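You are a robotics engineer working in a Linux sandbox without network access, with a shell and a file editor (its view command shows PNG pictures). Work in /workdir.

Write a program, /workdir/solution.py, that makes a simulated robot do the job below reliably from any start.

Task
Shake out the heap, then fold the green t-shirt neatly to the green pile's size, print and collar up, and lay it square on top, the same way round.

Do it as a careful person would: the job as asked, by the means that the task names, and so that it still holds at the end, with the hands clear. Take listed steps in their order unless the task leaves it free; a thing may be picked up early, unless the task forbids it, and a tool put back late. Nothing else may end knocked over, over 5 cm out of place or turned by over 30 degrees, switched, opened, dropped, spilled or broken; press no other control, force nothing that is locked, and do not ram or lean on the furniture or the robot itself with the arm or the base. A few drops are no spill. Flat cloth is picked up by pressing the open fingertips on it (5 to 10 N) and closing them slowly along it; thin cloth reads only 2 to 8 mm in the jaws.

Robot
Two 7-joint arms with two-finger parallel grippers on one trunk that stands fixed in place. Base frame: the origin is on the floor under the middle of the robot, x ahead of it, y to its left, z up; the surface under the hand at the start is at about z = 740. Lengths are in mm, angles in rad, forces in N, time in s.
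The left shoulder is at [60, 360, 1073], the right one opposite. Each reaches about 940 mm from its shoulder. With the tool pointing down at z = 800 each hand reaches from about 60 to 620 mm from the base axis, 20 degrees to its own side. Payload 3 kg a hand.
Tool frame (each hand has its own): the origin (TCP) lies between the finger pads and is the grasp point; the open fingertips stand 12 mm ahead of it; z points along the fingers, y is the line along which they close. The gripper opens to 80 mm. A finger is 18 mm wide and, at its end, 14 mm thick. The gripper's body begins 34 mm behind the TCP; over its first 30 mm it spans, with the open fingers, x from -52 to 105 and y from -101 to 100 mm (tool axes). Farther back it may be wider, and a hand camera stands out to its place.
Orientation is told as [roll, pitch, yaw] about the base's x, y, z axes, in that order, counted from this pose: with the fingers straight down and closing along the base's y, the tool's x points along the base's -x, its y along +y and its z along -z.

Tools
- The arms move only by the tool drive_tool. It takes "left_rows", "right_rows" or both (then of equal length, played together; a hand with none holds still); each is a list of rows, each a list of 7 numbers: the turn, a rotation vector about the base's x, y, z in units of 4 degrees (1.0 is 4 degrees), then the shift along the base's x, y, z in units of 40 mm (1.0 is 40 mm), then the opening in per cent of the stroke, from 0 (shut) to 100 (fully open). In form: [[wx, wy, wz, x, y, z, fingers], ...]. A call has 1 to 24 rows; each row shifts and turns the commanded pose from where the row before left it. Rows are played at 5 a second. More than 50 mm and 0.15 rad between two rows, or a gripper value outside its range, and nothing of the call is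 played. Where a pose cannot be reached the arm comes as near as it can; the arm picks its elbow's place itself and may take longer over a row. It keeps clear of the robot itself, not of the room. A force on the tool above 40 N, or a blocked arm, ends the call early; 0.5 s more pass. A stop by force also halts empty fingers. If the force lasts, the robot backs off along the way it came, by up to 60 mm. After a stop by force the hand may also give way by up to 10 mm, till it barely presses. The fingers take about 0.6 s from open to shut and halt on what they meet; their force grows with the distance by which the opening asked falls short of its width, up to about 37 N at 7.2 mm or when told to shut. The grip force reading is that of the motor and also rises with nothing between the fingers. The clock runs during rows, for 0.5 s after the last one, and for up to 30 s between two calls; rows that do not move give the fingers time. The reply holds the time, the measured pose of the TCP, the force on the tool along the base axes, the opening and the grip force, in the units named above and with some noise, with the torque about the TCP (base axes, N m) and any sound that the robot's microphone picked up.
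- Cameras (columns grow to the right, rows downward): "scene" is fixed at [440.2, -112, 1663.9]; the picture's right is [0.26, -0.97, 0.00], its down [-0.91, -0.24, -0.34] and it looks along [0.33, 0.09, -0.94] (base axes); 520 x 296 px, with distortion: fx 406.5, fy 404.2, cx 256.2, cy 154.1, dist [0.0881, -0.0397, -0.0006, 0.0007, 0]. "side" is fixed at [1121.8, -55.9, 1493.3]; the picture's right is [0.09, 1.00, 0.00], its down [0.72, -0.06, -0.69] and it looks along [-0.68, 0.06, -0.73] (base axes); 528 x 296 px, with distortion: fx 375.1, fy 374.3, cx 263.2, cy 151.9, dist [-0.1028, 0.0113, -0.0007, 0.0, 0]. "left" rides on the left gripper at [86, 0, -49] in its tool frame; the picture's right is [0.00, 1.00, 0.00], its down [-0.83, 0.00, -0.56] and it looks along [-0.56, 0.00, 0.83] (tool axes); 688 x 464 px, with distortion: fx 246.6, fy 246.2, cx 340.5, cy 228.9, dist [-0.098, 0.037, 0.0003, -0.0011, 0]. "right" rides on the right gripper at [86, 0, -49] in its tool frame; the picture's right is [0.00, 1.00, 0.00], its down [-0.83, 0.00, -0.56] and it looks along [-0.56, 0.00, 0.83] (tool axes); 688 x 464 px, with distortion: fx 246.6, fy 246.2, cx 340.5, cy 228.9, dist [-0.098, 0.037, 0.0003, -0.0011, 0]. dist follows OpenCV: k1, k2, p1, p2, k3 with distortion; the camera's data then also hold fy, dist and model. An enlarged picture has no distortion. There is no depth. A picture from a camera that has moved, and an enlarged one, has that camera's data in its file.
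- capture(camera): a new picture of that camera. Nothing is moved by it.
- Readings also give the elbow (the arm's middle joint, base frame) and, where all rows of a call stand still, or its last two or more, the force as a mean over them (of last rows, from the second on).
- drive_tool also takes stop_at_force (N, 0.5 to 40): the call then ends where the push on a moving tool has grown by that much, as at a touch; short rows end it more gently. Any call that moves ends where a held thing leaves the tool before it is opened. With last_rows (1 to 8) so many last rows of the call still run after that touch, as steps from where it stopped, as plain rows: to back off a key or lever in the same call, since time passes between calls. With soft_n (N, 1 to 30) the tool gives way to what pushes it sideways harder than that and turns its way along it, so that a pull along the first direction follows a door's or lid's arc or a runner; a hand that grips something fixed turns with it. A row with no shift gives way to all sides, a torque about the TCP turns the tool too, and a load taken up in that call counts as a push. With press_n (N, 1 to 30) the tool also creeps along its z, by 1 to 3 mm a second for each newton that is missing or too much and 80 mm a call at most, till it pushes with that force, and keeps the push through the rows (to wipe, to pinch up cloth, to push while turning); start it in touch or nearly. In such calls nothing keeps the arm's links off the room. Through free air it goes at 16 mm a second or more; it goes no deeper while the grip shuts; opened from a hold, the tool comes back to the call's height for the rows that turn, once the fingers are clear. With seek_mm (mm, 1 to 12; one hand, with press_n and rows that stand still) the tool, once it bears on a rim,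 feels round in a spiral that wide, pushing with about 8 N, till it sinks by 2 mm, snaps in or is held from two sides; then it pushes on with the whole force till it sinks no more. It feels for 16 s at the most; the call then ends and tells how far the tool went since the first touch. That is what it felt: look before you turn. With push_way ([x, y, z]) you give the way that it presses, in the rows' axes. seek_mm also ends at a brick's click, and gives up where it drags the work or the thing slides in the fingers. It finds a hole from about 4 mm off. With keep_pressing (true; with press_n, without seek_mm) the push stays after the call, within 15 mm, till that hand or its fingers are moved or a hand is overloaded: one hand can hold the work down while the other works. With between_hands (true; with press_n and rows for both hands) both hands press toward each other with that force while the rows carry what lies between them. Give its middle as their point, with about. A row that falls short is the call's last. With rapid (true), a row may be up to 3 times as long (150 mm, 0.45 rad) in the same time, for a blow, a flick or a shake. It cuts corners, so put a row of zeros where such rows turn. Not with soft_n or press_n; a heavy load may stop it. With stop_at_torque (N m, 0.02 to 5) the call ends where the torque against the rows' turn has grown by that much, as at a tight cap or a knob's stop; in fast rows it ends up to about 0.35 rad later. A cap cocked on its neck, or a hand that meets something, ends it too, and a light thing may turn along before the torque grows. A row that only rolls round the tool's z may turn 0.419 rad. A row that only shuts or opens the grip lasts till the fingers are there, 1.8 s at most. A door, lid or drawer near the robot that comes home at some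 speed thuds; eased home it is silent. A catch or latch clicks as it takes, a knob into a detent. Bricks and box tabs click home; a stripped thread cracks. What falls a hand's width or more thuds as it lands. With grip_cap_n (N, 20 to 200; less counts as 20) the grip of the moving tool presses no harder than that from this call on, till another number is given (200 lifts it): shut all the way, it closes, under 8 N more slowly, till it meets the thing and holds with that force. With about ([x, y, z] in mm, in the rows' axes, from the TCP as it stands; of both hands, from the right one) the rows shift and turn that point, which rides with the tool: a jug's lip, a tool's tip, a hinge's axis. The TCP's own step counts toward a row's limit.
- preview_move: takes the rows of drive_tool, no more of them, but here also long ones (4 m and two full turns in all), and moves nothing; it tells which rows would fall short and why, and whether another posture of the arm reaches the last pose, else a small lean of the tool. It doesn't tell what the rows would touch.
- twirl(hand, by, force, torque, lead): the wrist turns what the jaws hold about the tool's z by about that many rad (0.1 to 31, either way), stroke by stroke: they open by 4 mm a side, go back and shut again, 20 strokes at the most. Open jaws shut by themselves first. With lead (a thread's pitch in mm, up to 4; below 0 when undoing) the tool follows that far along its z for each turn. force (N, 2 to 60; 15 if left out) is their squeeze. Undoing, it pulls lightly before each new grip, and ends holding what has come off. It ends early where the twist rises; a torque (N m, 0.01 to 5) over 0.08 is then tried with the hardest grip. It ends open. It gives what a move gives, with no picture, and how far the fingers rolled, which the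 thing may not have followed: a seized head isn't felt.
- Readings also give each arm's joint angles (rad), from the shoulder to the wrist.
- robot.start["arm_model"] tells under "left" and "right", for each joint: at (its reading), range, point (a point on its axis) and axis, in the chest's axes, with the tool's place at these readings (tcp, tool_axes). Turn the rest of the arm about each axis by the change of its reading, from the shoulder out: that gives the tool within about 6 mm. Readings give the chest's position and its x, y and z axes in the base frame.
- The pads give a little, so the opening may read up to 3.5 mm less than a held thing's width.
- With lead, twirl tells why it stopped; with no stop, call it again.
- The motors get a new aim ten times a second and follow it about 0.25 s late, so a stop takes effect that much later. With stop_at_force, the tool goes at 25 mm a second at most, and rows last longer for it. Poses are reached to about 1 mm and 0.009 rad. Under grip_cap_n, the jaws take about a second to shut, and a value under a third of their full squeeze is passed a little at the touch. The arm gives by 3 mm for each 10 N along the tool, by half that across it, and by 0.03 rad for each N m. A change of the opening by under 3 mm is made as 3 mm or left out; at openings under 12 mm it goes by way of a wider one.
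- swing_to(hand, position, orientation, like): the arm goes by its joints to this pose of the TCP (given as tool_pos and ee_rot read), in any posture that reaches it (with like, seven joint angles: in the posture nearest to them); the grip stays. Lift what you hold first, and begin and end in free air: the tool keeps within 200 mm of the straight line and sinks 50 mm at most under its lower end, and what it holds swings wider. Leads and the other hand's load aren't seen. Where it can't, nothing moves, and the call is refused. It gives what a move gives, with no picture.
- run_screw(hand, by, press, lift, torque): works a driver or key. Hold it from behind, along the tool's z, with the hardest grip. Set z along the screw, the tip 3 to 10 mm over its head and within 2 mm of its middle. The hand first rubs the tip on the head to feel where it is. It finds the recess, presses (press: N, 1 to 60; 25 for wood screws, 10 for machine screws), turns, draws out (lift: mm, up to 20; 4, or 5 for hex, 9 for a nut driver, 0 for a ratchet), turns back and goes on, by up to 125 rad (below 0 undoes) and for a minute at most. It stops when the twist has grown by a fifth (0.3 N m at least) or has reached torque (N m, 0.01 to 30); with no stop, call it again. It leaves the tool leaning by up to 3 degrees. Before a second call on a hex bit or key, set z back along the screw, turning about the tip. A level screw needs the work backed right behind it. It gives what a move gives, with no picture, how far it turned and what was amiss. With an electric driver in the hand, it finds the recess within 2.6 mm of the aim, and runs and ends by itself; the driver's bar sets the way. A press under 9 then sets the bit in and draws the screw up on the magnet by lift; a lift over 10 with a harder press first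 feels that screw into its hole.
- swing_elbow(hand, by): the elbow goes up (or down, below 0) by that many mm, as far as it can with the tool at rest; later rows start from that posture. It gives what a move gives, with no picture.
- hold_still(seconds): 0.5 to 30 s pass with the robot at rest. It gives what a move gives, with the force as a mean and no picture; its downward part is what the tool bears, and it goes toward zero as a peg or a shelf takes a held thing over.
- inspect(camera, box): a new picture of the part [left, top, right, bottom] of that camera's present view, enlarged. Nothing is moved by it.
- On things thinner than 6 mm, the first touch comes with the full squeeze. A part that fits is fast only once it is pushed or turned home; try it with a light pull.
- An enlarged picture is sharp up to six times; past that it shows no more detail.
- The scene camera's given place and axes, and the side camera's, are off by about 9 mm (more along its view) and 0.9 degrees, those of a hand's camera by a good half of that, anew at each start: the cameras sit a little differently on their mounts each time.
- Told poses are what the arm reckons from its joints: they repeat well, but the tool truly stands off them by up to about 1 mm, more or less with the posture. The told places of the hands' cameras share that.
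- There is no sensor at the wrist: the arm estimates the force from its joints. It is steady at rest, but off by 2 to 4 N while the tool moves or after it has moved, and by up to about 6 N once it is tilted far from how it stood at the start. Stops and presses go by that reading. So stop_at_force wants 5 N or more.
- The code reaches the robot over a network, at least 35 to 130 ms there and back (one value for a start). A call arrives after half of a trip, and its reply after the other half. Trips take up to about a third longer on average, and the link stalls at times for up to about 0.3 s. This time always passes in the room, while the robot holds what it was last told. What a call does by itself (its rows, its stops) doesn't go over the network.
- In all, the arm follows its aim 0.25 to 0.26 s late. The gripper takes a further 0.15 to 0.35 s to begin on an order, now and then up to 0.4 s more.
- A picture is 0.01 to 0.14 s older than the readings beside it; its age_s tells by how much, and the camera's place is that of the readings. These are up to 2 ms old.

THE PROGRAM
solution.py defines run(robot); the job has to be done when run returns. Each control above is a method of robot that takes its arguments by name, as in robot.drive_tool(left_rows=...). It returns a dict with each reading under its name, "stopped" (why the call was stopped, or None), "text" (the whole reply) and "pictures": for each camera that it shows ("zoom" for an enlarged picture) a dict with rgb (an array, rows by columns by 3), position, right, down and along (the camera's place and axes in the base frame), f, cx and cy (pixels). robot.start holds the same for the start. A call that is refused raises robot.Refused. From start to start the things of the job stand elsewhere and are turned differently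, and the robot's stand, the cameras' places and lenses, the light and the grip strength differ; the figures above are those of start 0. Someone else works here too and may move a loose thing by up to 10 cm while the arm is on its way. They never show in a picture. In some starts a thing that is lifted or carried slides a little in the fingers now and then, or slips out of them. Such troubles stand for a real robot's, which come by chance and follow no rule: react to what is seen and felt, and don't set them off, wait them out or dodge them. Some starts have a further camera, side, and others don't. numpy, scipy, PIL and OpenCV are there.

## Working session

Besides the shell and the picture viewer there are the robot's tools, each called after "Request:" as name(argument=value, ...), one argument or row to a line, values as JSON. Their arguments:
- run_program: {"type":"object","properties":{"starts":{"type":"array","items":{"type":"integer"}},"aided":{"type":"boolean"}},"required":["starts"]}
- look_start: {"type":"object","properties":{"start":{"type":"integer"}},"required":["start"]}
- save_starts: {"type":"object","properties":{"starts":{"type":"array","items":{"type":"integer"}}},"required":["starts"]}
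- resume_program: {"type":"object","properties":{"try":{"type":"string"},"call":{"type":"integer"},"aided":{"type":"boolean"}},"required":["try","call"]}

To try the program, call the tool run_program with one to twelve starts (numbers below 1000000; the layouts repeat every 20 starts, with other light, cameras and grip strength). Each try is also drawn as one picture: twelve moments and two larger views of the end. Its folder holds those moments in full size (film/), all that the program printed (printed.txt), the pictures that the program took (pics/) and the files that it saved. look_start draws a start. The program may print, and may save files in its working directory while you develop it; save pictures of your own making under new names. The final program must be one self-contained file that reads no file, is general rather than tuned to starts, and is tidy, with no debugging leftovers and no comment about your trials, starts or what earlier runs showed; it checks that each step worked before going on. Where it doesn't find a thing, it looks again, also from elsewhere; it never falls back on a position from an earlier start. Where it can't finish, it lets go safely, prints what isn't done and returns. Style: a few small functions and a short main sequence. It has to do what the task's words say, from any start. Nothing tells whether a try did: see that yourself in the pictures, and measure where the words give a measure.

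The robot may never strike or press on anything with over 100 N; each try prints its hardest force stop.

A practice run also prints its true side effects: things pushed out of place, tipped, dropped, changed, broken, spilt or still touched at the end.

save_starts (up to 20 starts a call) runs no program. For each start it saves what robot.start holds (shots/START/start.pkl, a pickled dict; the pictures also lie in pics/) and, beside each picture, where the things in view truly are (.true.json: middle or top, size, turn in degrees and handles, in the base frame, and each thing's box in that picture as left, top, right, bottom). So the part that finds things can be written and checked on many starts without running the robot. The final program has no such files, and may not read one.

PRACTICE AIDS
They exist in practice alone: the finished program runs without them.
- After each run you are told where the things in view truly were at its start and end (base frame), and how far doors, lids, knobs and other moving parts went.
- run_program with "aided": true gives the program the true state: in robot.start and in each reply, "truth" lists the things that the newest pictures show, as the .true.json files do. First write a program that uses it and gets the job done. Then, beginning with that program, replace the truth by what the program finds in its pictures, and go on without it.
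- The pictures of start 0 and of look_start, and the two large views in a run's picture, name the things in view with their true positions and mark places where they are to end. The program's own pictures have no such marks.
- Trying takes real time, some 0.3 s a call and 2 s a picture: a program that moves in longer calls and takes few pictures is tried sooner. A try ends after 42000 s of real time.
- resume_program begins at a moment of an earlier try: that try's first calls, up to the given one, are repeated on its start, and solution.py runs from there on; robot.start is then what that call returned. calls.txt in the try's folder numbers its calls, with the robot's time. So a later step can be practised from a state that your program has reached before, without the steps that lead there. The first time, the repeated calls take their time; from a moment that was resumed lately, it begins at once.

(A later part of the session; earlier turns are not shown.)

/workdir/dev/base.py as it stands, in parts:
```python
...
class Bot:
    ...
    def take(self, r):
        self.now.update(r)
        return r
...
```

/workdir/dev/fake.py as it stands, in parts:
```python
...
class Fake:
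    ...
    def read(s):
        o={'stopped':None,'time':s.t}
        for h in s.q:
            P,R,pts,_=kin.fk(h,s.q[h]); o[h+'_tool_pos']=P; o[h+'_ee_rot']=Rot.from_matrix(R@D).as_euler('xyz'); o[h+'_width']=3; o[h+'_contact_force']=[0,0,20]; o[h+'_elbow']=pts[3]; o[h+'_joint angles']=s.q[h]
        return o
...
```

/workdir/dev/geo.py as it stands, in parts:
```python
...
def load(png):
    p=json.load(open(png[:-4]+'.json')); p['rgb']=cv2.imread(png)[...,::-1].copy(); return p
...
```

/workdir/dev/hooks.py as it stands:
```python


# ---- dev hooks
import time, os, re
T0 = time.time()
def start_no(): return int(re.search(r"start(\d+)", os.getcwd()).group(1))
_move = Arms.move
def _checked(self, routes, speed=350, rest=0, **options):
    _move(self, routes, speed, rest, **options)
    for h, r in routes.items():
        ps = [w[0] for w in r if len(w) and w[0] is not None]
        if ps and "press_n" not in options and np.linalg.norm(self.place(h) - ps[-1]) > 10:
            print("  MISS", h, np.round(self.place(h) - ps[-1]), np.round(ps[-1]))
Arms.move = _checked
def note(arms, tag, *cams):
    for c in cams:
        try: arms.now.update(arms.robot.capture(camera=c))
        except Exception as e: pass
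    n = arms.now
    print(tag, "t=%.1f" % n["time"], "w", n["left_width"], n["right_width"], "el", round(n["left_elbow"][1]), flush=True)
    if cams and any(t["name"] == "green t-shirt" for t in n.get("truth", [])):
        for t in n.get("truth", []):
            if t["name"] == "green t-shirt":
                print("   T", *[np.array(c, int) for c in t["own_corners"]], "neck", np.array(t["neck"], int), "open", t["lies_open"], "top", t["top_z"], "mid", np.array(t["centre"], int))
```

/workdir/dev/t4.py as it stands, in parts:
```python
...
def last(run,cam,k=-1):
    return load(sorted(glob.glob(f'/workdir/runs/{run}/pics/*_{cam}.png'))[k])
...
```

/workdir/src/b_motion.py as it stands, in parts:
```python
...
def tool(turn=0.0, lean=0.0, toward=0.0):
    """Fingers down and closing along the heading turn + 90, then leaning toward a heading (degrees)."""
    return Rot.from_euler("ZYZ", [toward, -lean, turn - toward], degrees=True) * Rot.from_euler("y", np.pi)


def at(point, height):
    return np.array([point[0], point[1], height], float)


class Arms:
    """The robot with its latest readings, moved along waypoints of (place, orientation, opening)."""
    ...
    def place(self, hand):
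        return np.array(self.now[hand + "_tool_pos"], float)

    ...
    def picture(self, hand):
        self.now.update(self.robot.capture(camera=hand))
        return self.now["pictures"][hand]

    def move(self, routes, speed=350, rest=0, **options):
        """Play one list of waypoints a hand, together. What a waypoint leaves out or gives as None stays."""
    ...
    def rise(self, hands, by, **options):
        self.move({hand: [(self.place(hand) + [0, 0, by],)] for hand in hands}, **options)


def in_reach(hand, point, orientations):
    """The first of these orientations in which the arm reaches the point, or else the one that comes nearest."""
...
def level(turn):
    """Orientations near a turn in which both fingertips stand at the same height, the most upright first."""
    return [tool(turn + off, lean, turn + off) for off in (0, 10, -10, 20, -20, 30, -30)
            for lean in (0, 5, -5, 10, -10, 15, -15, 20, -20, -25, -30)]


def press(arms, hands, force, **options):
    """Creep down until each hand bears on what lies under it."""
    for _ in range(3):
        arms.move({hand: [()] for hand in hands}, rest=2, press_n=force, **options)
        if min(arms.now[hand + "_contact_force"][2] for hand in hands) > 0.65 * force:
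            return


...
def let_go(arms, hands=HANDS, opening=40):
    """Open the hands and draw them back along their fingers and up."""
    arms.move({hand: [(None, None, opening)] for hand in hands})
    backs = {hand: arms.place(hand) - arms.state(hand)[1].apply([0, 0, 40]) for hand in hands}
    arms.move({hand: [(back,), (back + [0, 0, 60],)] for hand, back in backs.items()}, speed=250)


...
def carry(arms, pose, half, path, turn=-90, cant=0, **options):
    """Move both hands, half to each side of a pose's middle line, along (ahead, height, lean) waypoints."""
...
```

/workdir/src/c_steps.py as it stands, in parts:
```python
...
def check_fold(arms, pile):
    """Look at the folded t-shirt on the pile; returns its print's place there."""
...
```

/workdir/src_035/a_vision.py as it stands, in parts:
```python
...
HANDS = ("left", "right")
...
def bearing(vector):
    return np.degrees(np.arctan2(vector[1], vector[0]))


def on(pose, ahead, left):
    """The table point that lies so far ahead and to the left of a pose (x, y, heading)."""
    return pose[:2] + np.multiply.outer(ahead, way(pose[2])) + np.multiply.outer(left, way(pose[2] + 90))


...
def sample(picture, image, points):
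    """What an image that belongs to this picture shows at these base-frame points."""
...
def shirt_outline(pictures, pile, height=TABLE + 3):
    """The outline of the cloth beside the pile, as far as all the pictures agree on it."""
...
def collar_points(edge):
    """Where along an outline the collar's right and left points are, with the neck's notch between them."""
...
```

View /workdir/dev/v.png

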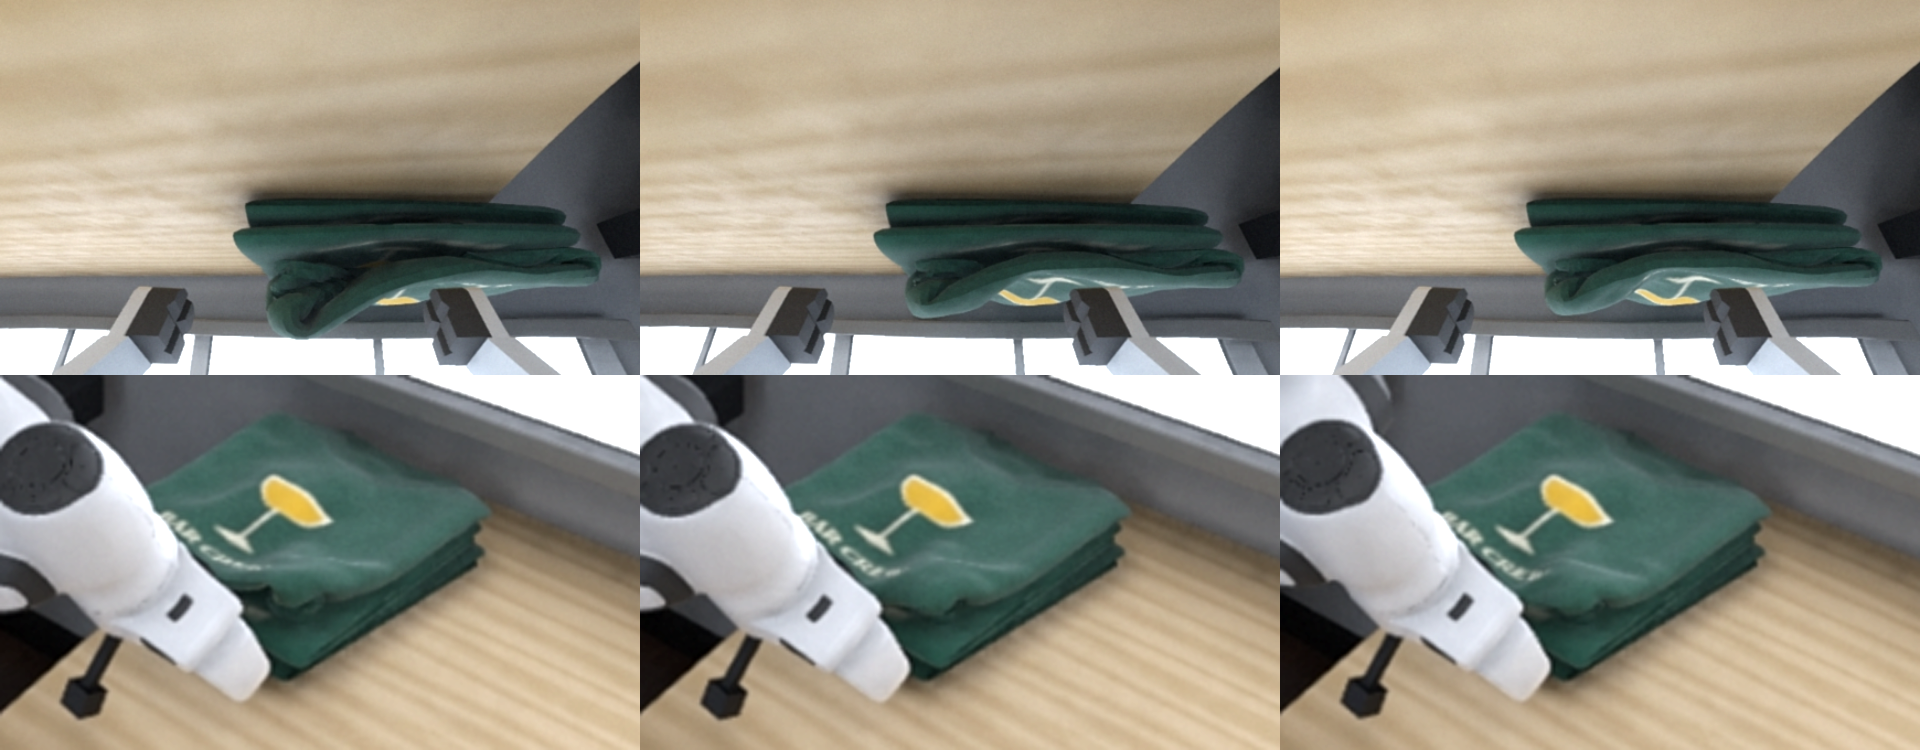

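```bash
cd /workdir; cat > dev/q10.py <<'E'

def zoom(arms):
    arms.robot.inspect(camera="side", box=[240, 70, 430, 190])

def closeup(arms, tag):
    arms.move({"right": [(at((620, 0), 950), tool(80, 30, 80), 80), (at((620, 30), 830),)]}, rest=1)
    arms.picture("right"); note(arms, tag, "side")
    arms.rise(["right"], 120)

def run(robot):
    arms = Arms(robot)
    pile = np.array([592, 321, 80.])
    half = np.linalg.norm(arms.place("left") - arms.place("right")) / 2
    across = np.r_[on(pile, half - 166, 0), pile[2] - 90]
    arms.move({hand: [(arms.place(hand) + [-40, 0, 300],)] for hand in HANDS}, speed=250)
    carry(arms, across, half, [(-64, 1290, 0)], 90, 20, speed=250, rest=2)
    for step in PATH:
        carry(arms, across, half, step, 90, 20 if step[0][1] > 900 else 15, speed=180); zoom(arms)
    let_go(arms, opening=24); zoom(arms)
    arms.move({"left": [(at((590, 300), 1200), tool(0, -5), 80)]})
    closeup(arms, "before")
    for spot in [(-150, -115), (-90, -120)]:
        p = on(pile, *spot)
        arms.move({"right": [(at(p, 880), in_reach("right", at(p, 800), level(60)), 20), (at(p, 820),)]}, speed=200)
        press(arms, ["right"], 12)
        arms.robot.hold_still(seconds=2)
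        arms.move({"right": [(at(p, 880),)]}, speed=150)
    closeup(arms, "after")
    check_fold(arms, pile)
PATH = [[(-54, 1275, 0), (70, 1150, 12)], [(115, 1105, 16)], [(155, 1066, 20)], [(90, 1003, 15)], [(20, 935, 10)], [(-98, 822, 0), (-122, 806, -4)]]
E
bash dev/mk.sh src/a_vision.py src/b_motion.py src/c_steps.py dev/hooks.py dev/q10.py
```

```text
(no output)
```

Request:
resume_program(
  try="039_start13",
  call=113,
  aided=true,
)

```text
start 13: the program ran to its end; ended at 251 s after 45 calls; force stops 0; side effects: staff pile was pushed out of place; picture: runs/041_start13/film.png
truly, at the start (base frame, mm): green t-shirt middle [682.0, -187.0, 784.0], its own corners (two of the hem, then the upper outer ends) [[588.0, -195.0, 743.0], [692.0, -169.0, 742.0], [601.0, -313.0, 752.0], [613.0, -128.0, 741.0]], the middle of its top edge [791.0, -219.0, 744.0], 12% lying open; folded green t-shirt middle [820.0, 330.0, 769.0], turned -79.0 degrees; folded green t-shirt middle [825.0, 330.0, 749.0], turned -82.0 degrees
truly, at the end (base frame, mm): green t-shirt middle [591.0, 309.0, 791.0], its own corners (two of the hem, then the upper outer ends) [[591.0, 453.0, 781.0], [657.0, 426.0, 781.0], [561.0, 348.0, 780.0], [615.0, 391.0, 796.0]], the middle of its top edge [627.0, 490.0, 781.0], 28% lying open
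before t=219.3 w 80.0 80.0 el 355
   T [591 453 781] [657 426 781] [561 348 780] [615 391 796] neck [627 490 781] open 0.29 top 839.0 mid [591 308 792]
after t=241.8 w 80.0 79.4 el 355
   T [591 453 781] [657 426 781] [561 348 780] [615 391 796] neck [627 490 781] open 0.28 top 829.0 mid [591 309 791]
top [-23.   2.   3. 807.] reach [ 179. -174.  147. -140.]
folded t=250.2 w 80.0 79.4 el 354
   T [591 453 781] [657 426 781] [561 348 780] [615 391 796] neck [627 490 781] open 0.28 top 829.0 mid [591 309 791]
```

```bash
cd /workdir/dev; cat > vz.py <<'E'
import cv2,numpy as np,glob,sys
from t4 import *
r=sys.argv[1]
a=[cv2.resize(cv2.imread(f),(480,320)) for f in sorted(glob.glob(f'../runs/{r}/pics/*zoom*.png'))]
a+=[cv2.resize(cv2.imread(f)[120:400,150:570],(480,320))[::-1,::-1] for f in sorted(glob.glob(f'../runs/{r}/pics/*_right.png'))[-2:]]
x,y,h=map(float,sys.argv[2:5])
for k in (-2,-1):
    p=last(r,'left',k); A,L=np.mgrid[240:-240:-1.5,360:-360:-1.5]; g=on(np.array([x,y,h]),A,L)
    im=np.uint8(sample(p,p['rgb'],np.dstack([g,np.full(g.shape[:2],797)])))[...,::-1].copy()
    cv2.rectangle(im,(int((360-143)/1.5),int((240-186)/1.5)),(int((360+143)/1.5),int((240+186)/1.5)),(0,0,255),1); a.append(im)
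while len(a)%4: a.append(np.zeros_like(a[0]))
cv2.imwrite('v.png',np.uint8(np.clip(1.4*np.vstack([np.hstack(a[i:i+4]) for i in range(0,len(a),4)]),0,255)))
E
python3 vz.py 041_start13 592 321 80
```

```text
(no output)
```

View /workdir/dev/v.png

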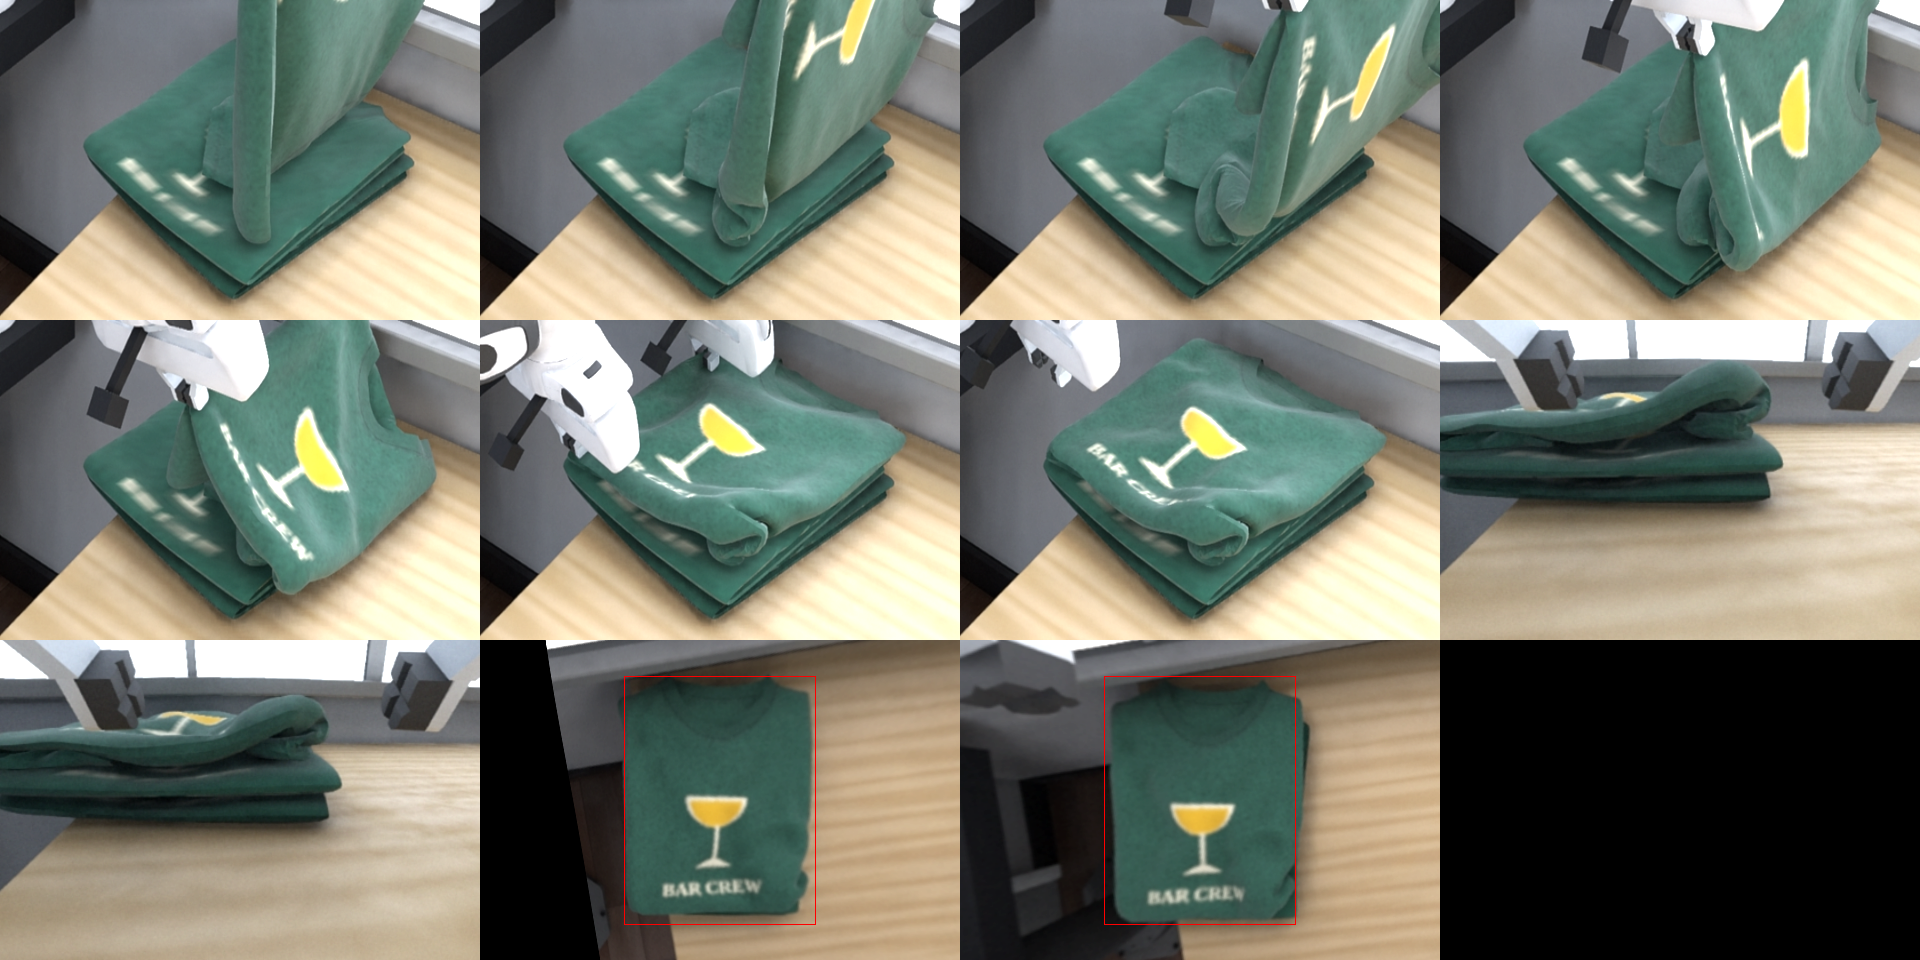

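```bash
cd /workdir; sed -i '$d' dev/q10.py; echo 'PATH = [[(-54, 1275, 0), (-15, 1165, 5)], [(95, 1128, 14)], [(165, 1066, 20)], [(90, 1000, 15)], [(20, 935, 10)], [(-98, 822, 0), (-122, 806, -4)]]' >> dev/q10.py
bash dev/mk.sh src/a_vision.py src/b_motion.py src/c_steps.py dev/hooks.py dev/q10.py
```

```text
(no output)
```

Request:
resume_program(
  try="039_start13",
  call=113,
  aided=true,
)

```text
start 13: the program ran to its end; ended at 250 s after 45 calls; force stops 0; side effects: staff pile was pushed out of place; picture: runs/042_start13/film.png
truly, at the start (base frame, mm): green t-shirt middle [682.0, -187.0, 784.0], its own corners (two of the hem, then the upper outer ends) [[588.0, -195.0, 743.0], [692.0, -169.0, 742.0], [601.0, -313.0, 752.0], [613.0, -128.0, 741.0]], the middle of its top edge [791.0, -219.0, 744.0], 12% lying open; folded green t-shirt middle [820.0, 330.0, 769.0], turned -79.0 degrees; folded green t-shirt middle [825.0, 330.0, 749.0], turned -82.0 degrees
truly, at the end (base frame, mm): green t-shirt middle [589.0, 309.0, 792.0], its own corners (two of the hem, then the upper outer ends) [[590.0, 450.0, 781.0], [654.0, 429.0, 781.0], [551.0, 354.0, 780.0], [650.0, 380.0, 798.0]], the middle of its top edge [628.0, 489.0, 781.0], 28% lying open
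before t=217.8 w 80.0 79.8 el 355
   T [590 450 781] [654 429 781] [552 354 780] [649 380 798] neck [627 489 781] open 0.28 top 817.0 mid [588 309 792]
after t=240.6 w 80.0 80.0 el 355
   T [590 450 781] [654 429 781] [551 354 780] [650 380 798] neck [628 489 781] open 0.28 top 816.0 mid [589 309 792]
top [-24.   1.  -0. 807.] reach [ 182. -179.  146. -134.]
folded t=249.6 w 80.0 80.0 el 354
   T [590 450 781] [654 429 781] [551 354 780] [650 380 798] neck [628 489 781] open 0.28 top 816.0 mid [589 309 792]
```

```bash
cd /workdir/dev; python3 vz.py 042_start13 592 321 80
```

```text
(no output)
```

View /workdir/dev/v.png

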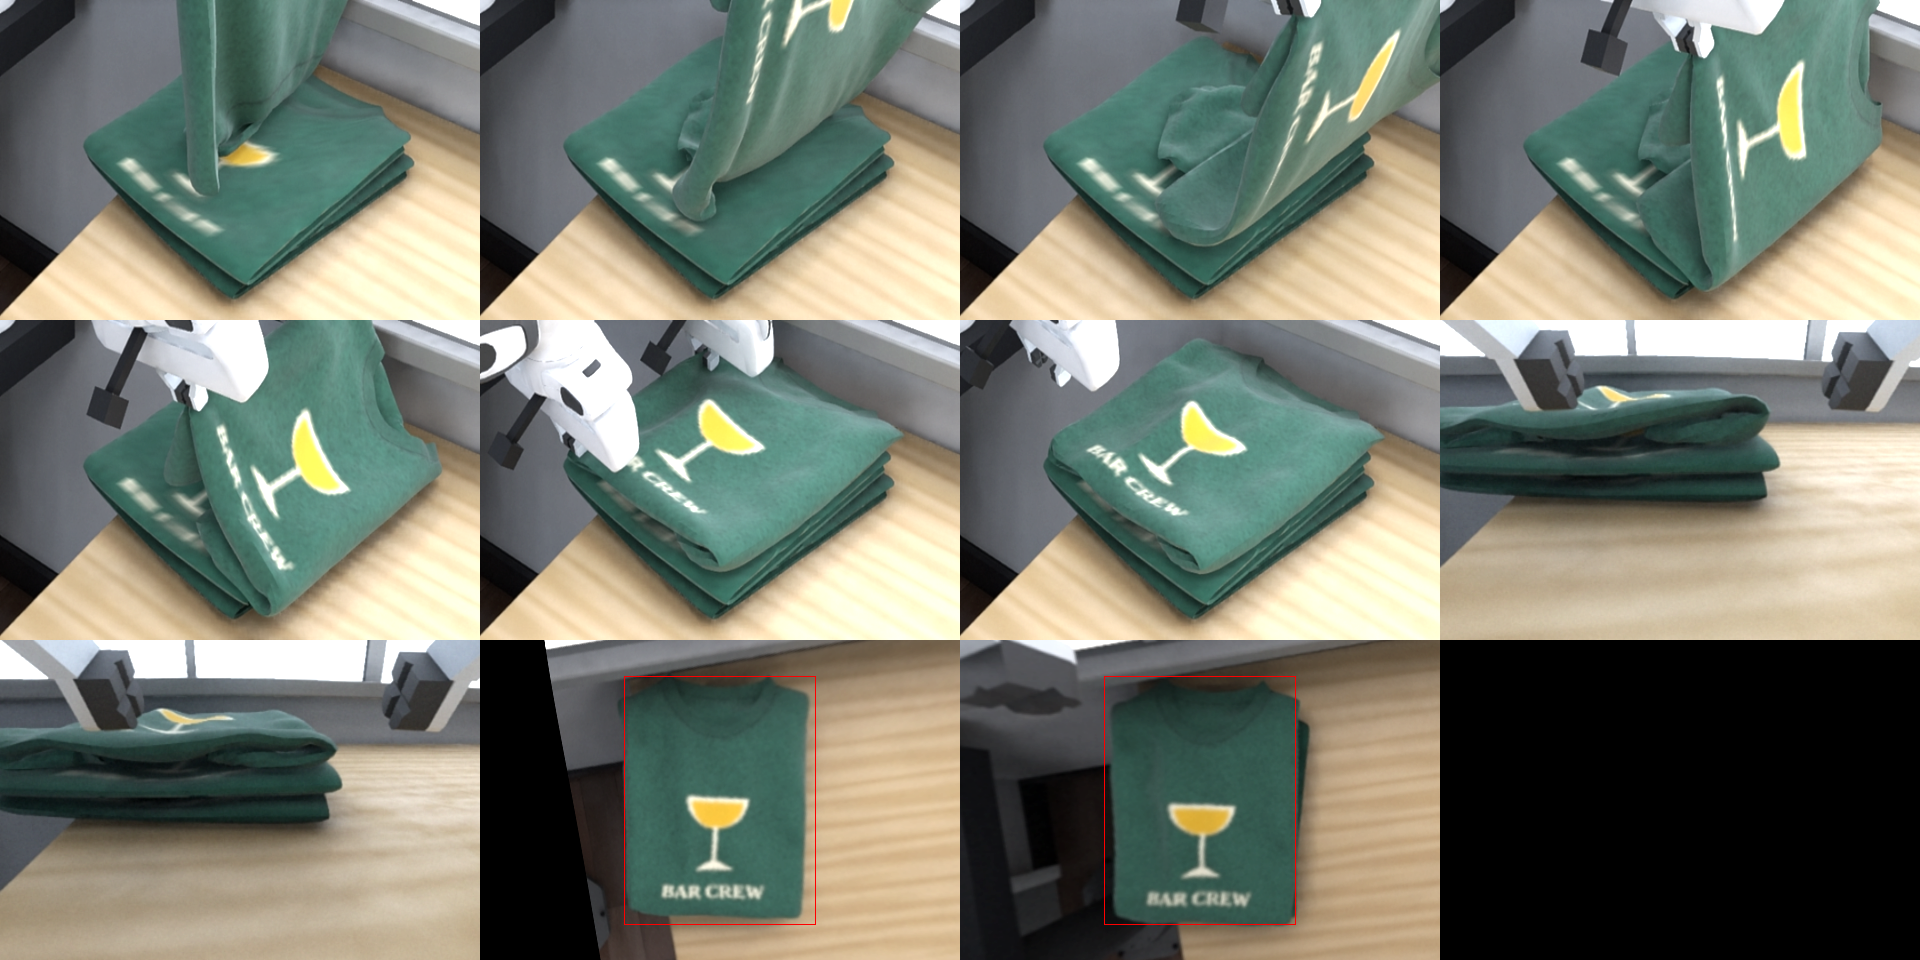

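```bash
cd /workdir/dev; cat > t20.py <<'E'
from t4 import *
import re
ims=[]
for f in sorted(glob.glob('/workdir/runs/03[2-9]*/printed.txt')):
    txt=open(f).read()
    if 'area' not in txt: continue
    d=f[:-12]; areas=re.findall(r'area (\d+)',txt); k=0
    for g in sorted(glob.glob(d+'/pics/*_left.png')):
        p=load(g)
        if abs(p['position'][1]-88)<15 and abs(p['position'][2]-1262)<25 and p['position'][0]<540:
            e=shirt_outline([p],np.array([590,319,80.]))
            out=[]
            for a,b in collar_points(e):
                l,r=e.take([a-140,b+140],0,mode='wrap'); out.append((np.int32(l).tolist(),np.int32(r).tolist(),round(bearing(r-l))))
            print(d[14:],g[-12:-9],round(cv2.contourArea(np.float32(e))/1000),out)
E
python3 t20.py
```

```text
039_start1 072 94 []
039_start1 101 203 [([572, -73], [829, -377], -50)]
039_start13 072 222 [([540, -98], [825, -391], -46)]
039_start16 072 192 [([518, -17], [767, -311], -50)]
039_start2 071 133 []
039_start2 136 214 []
```

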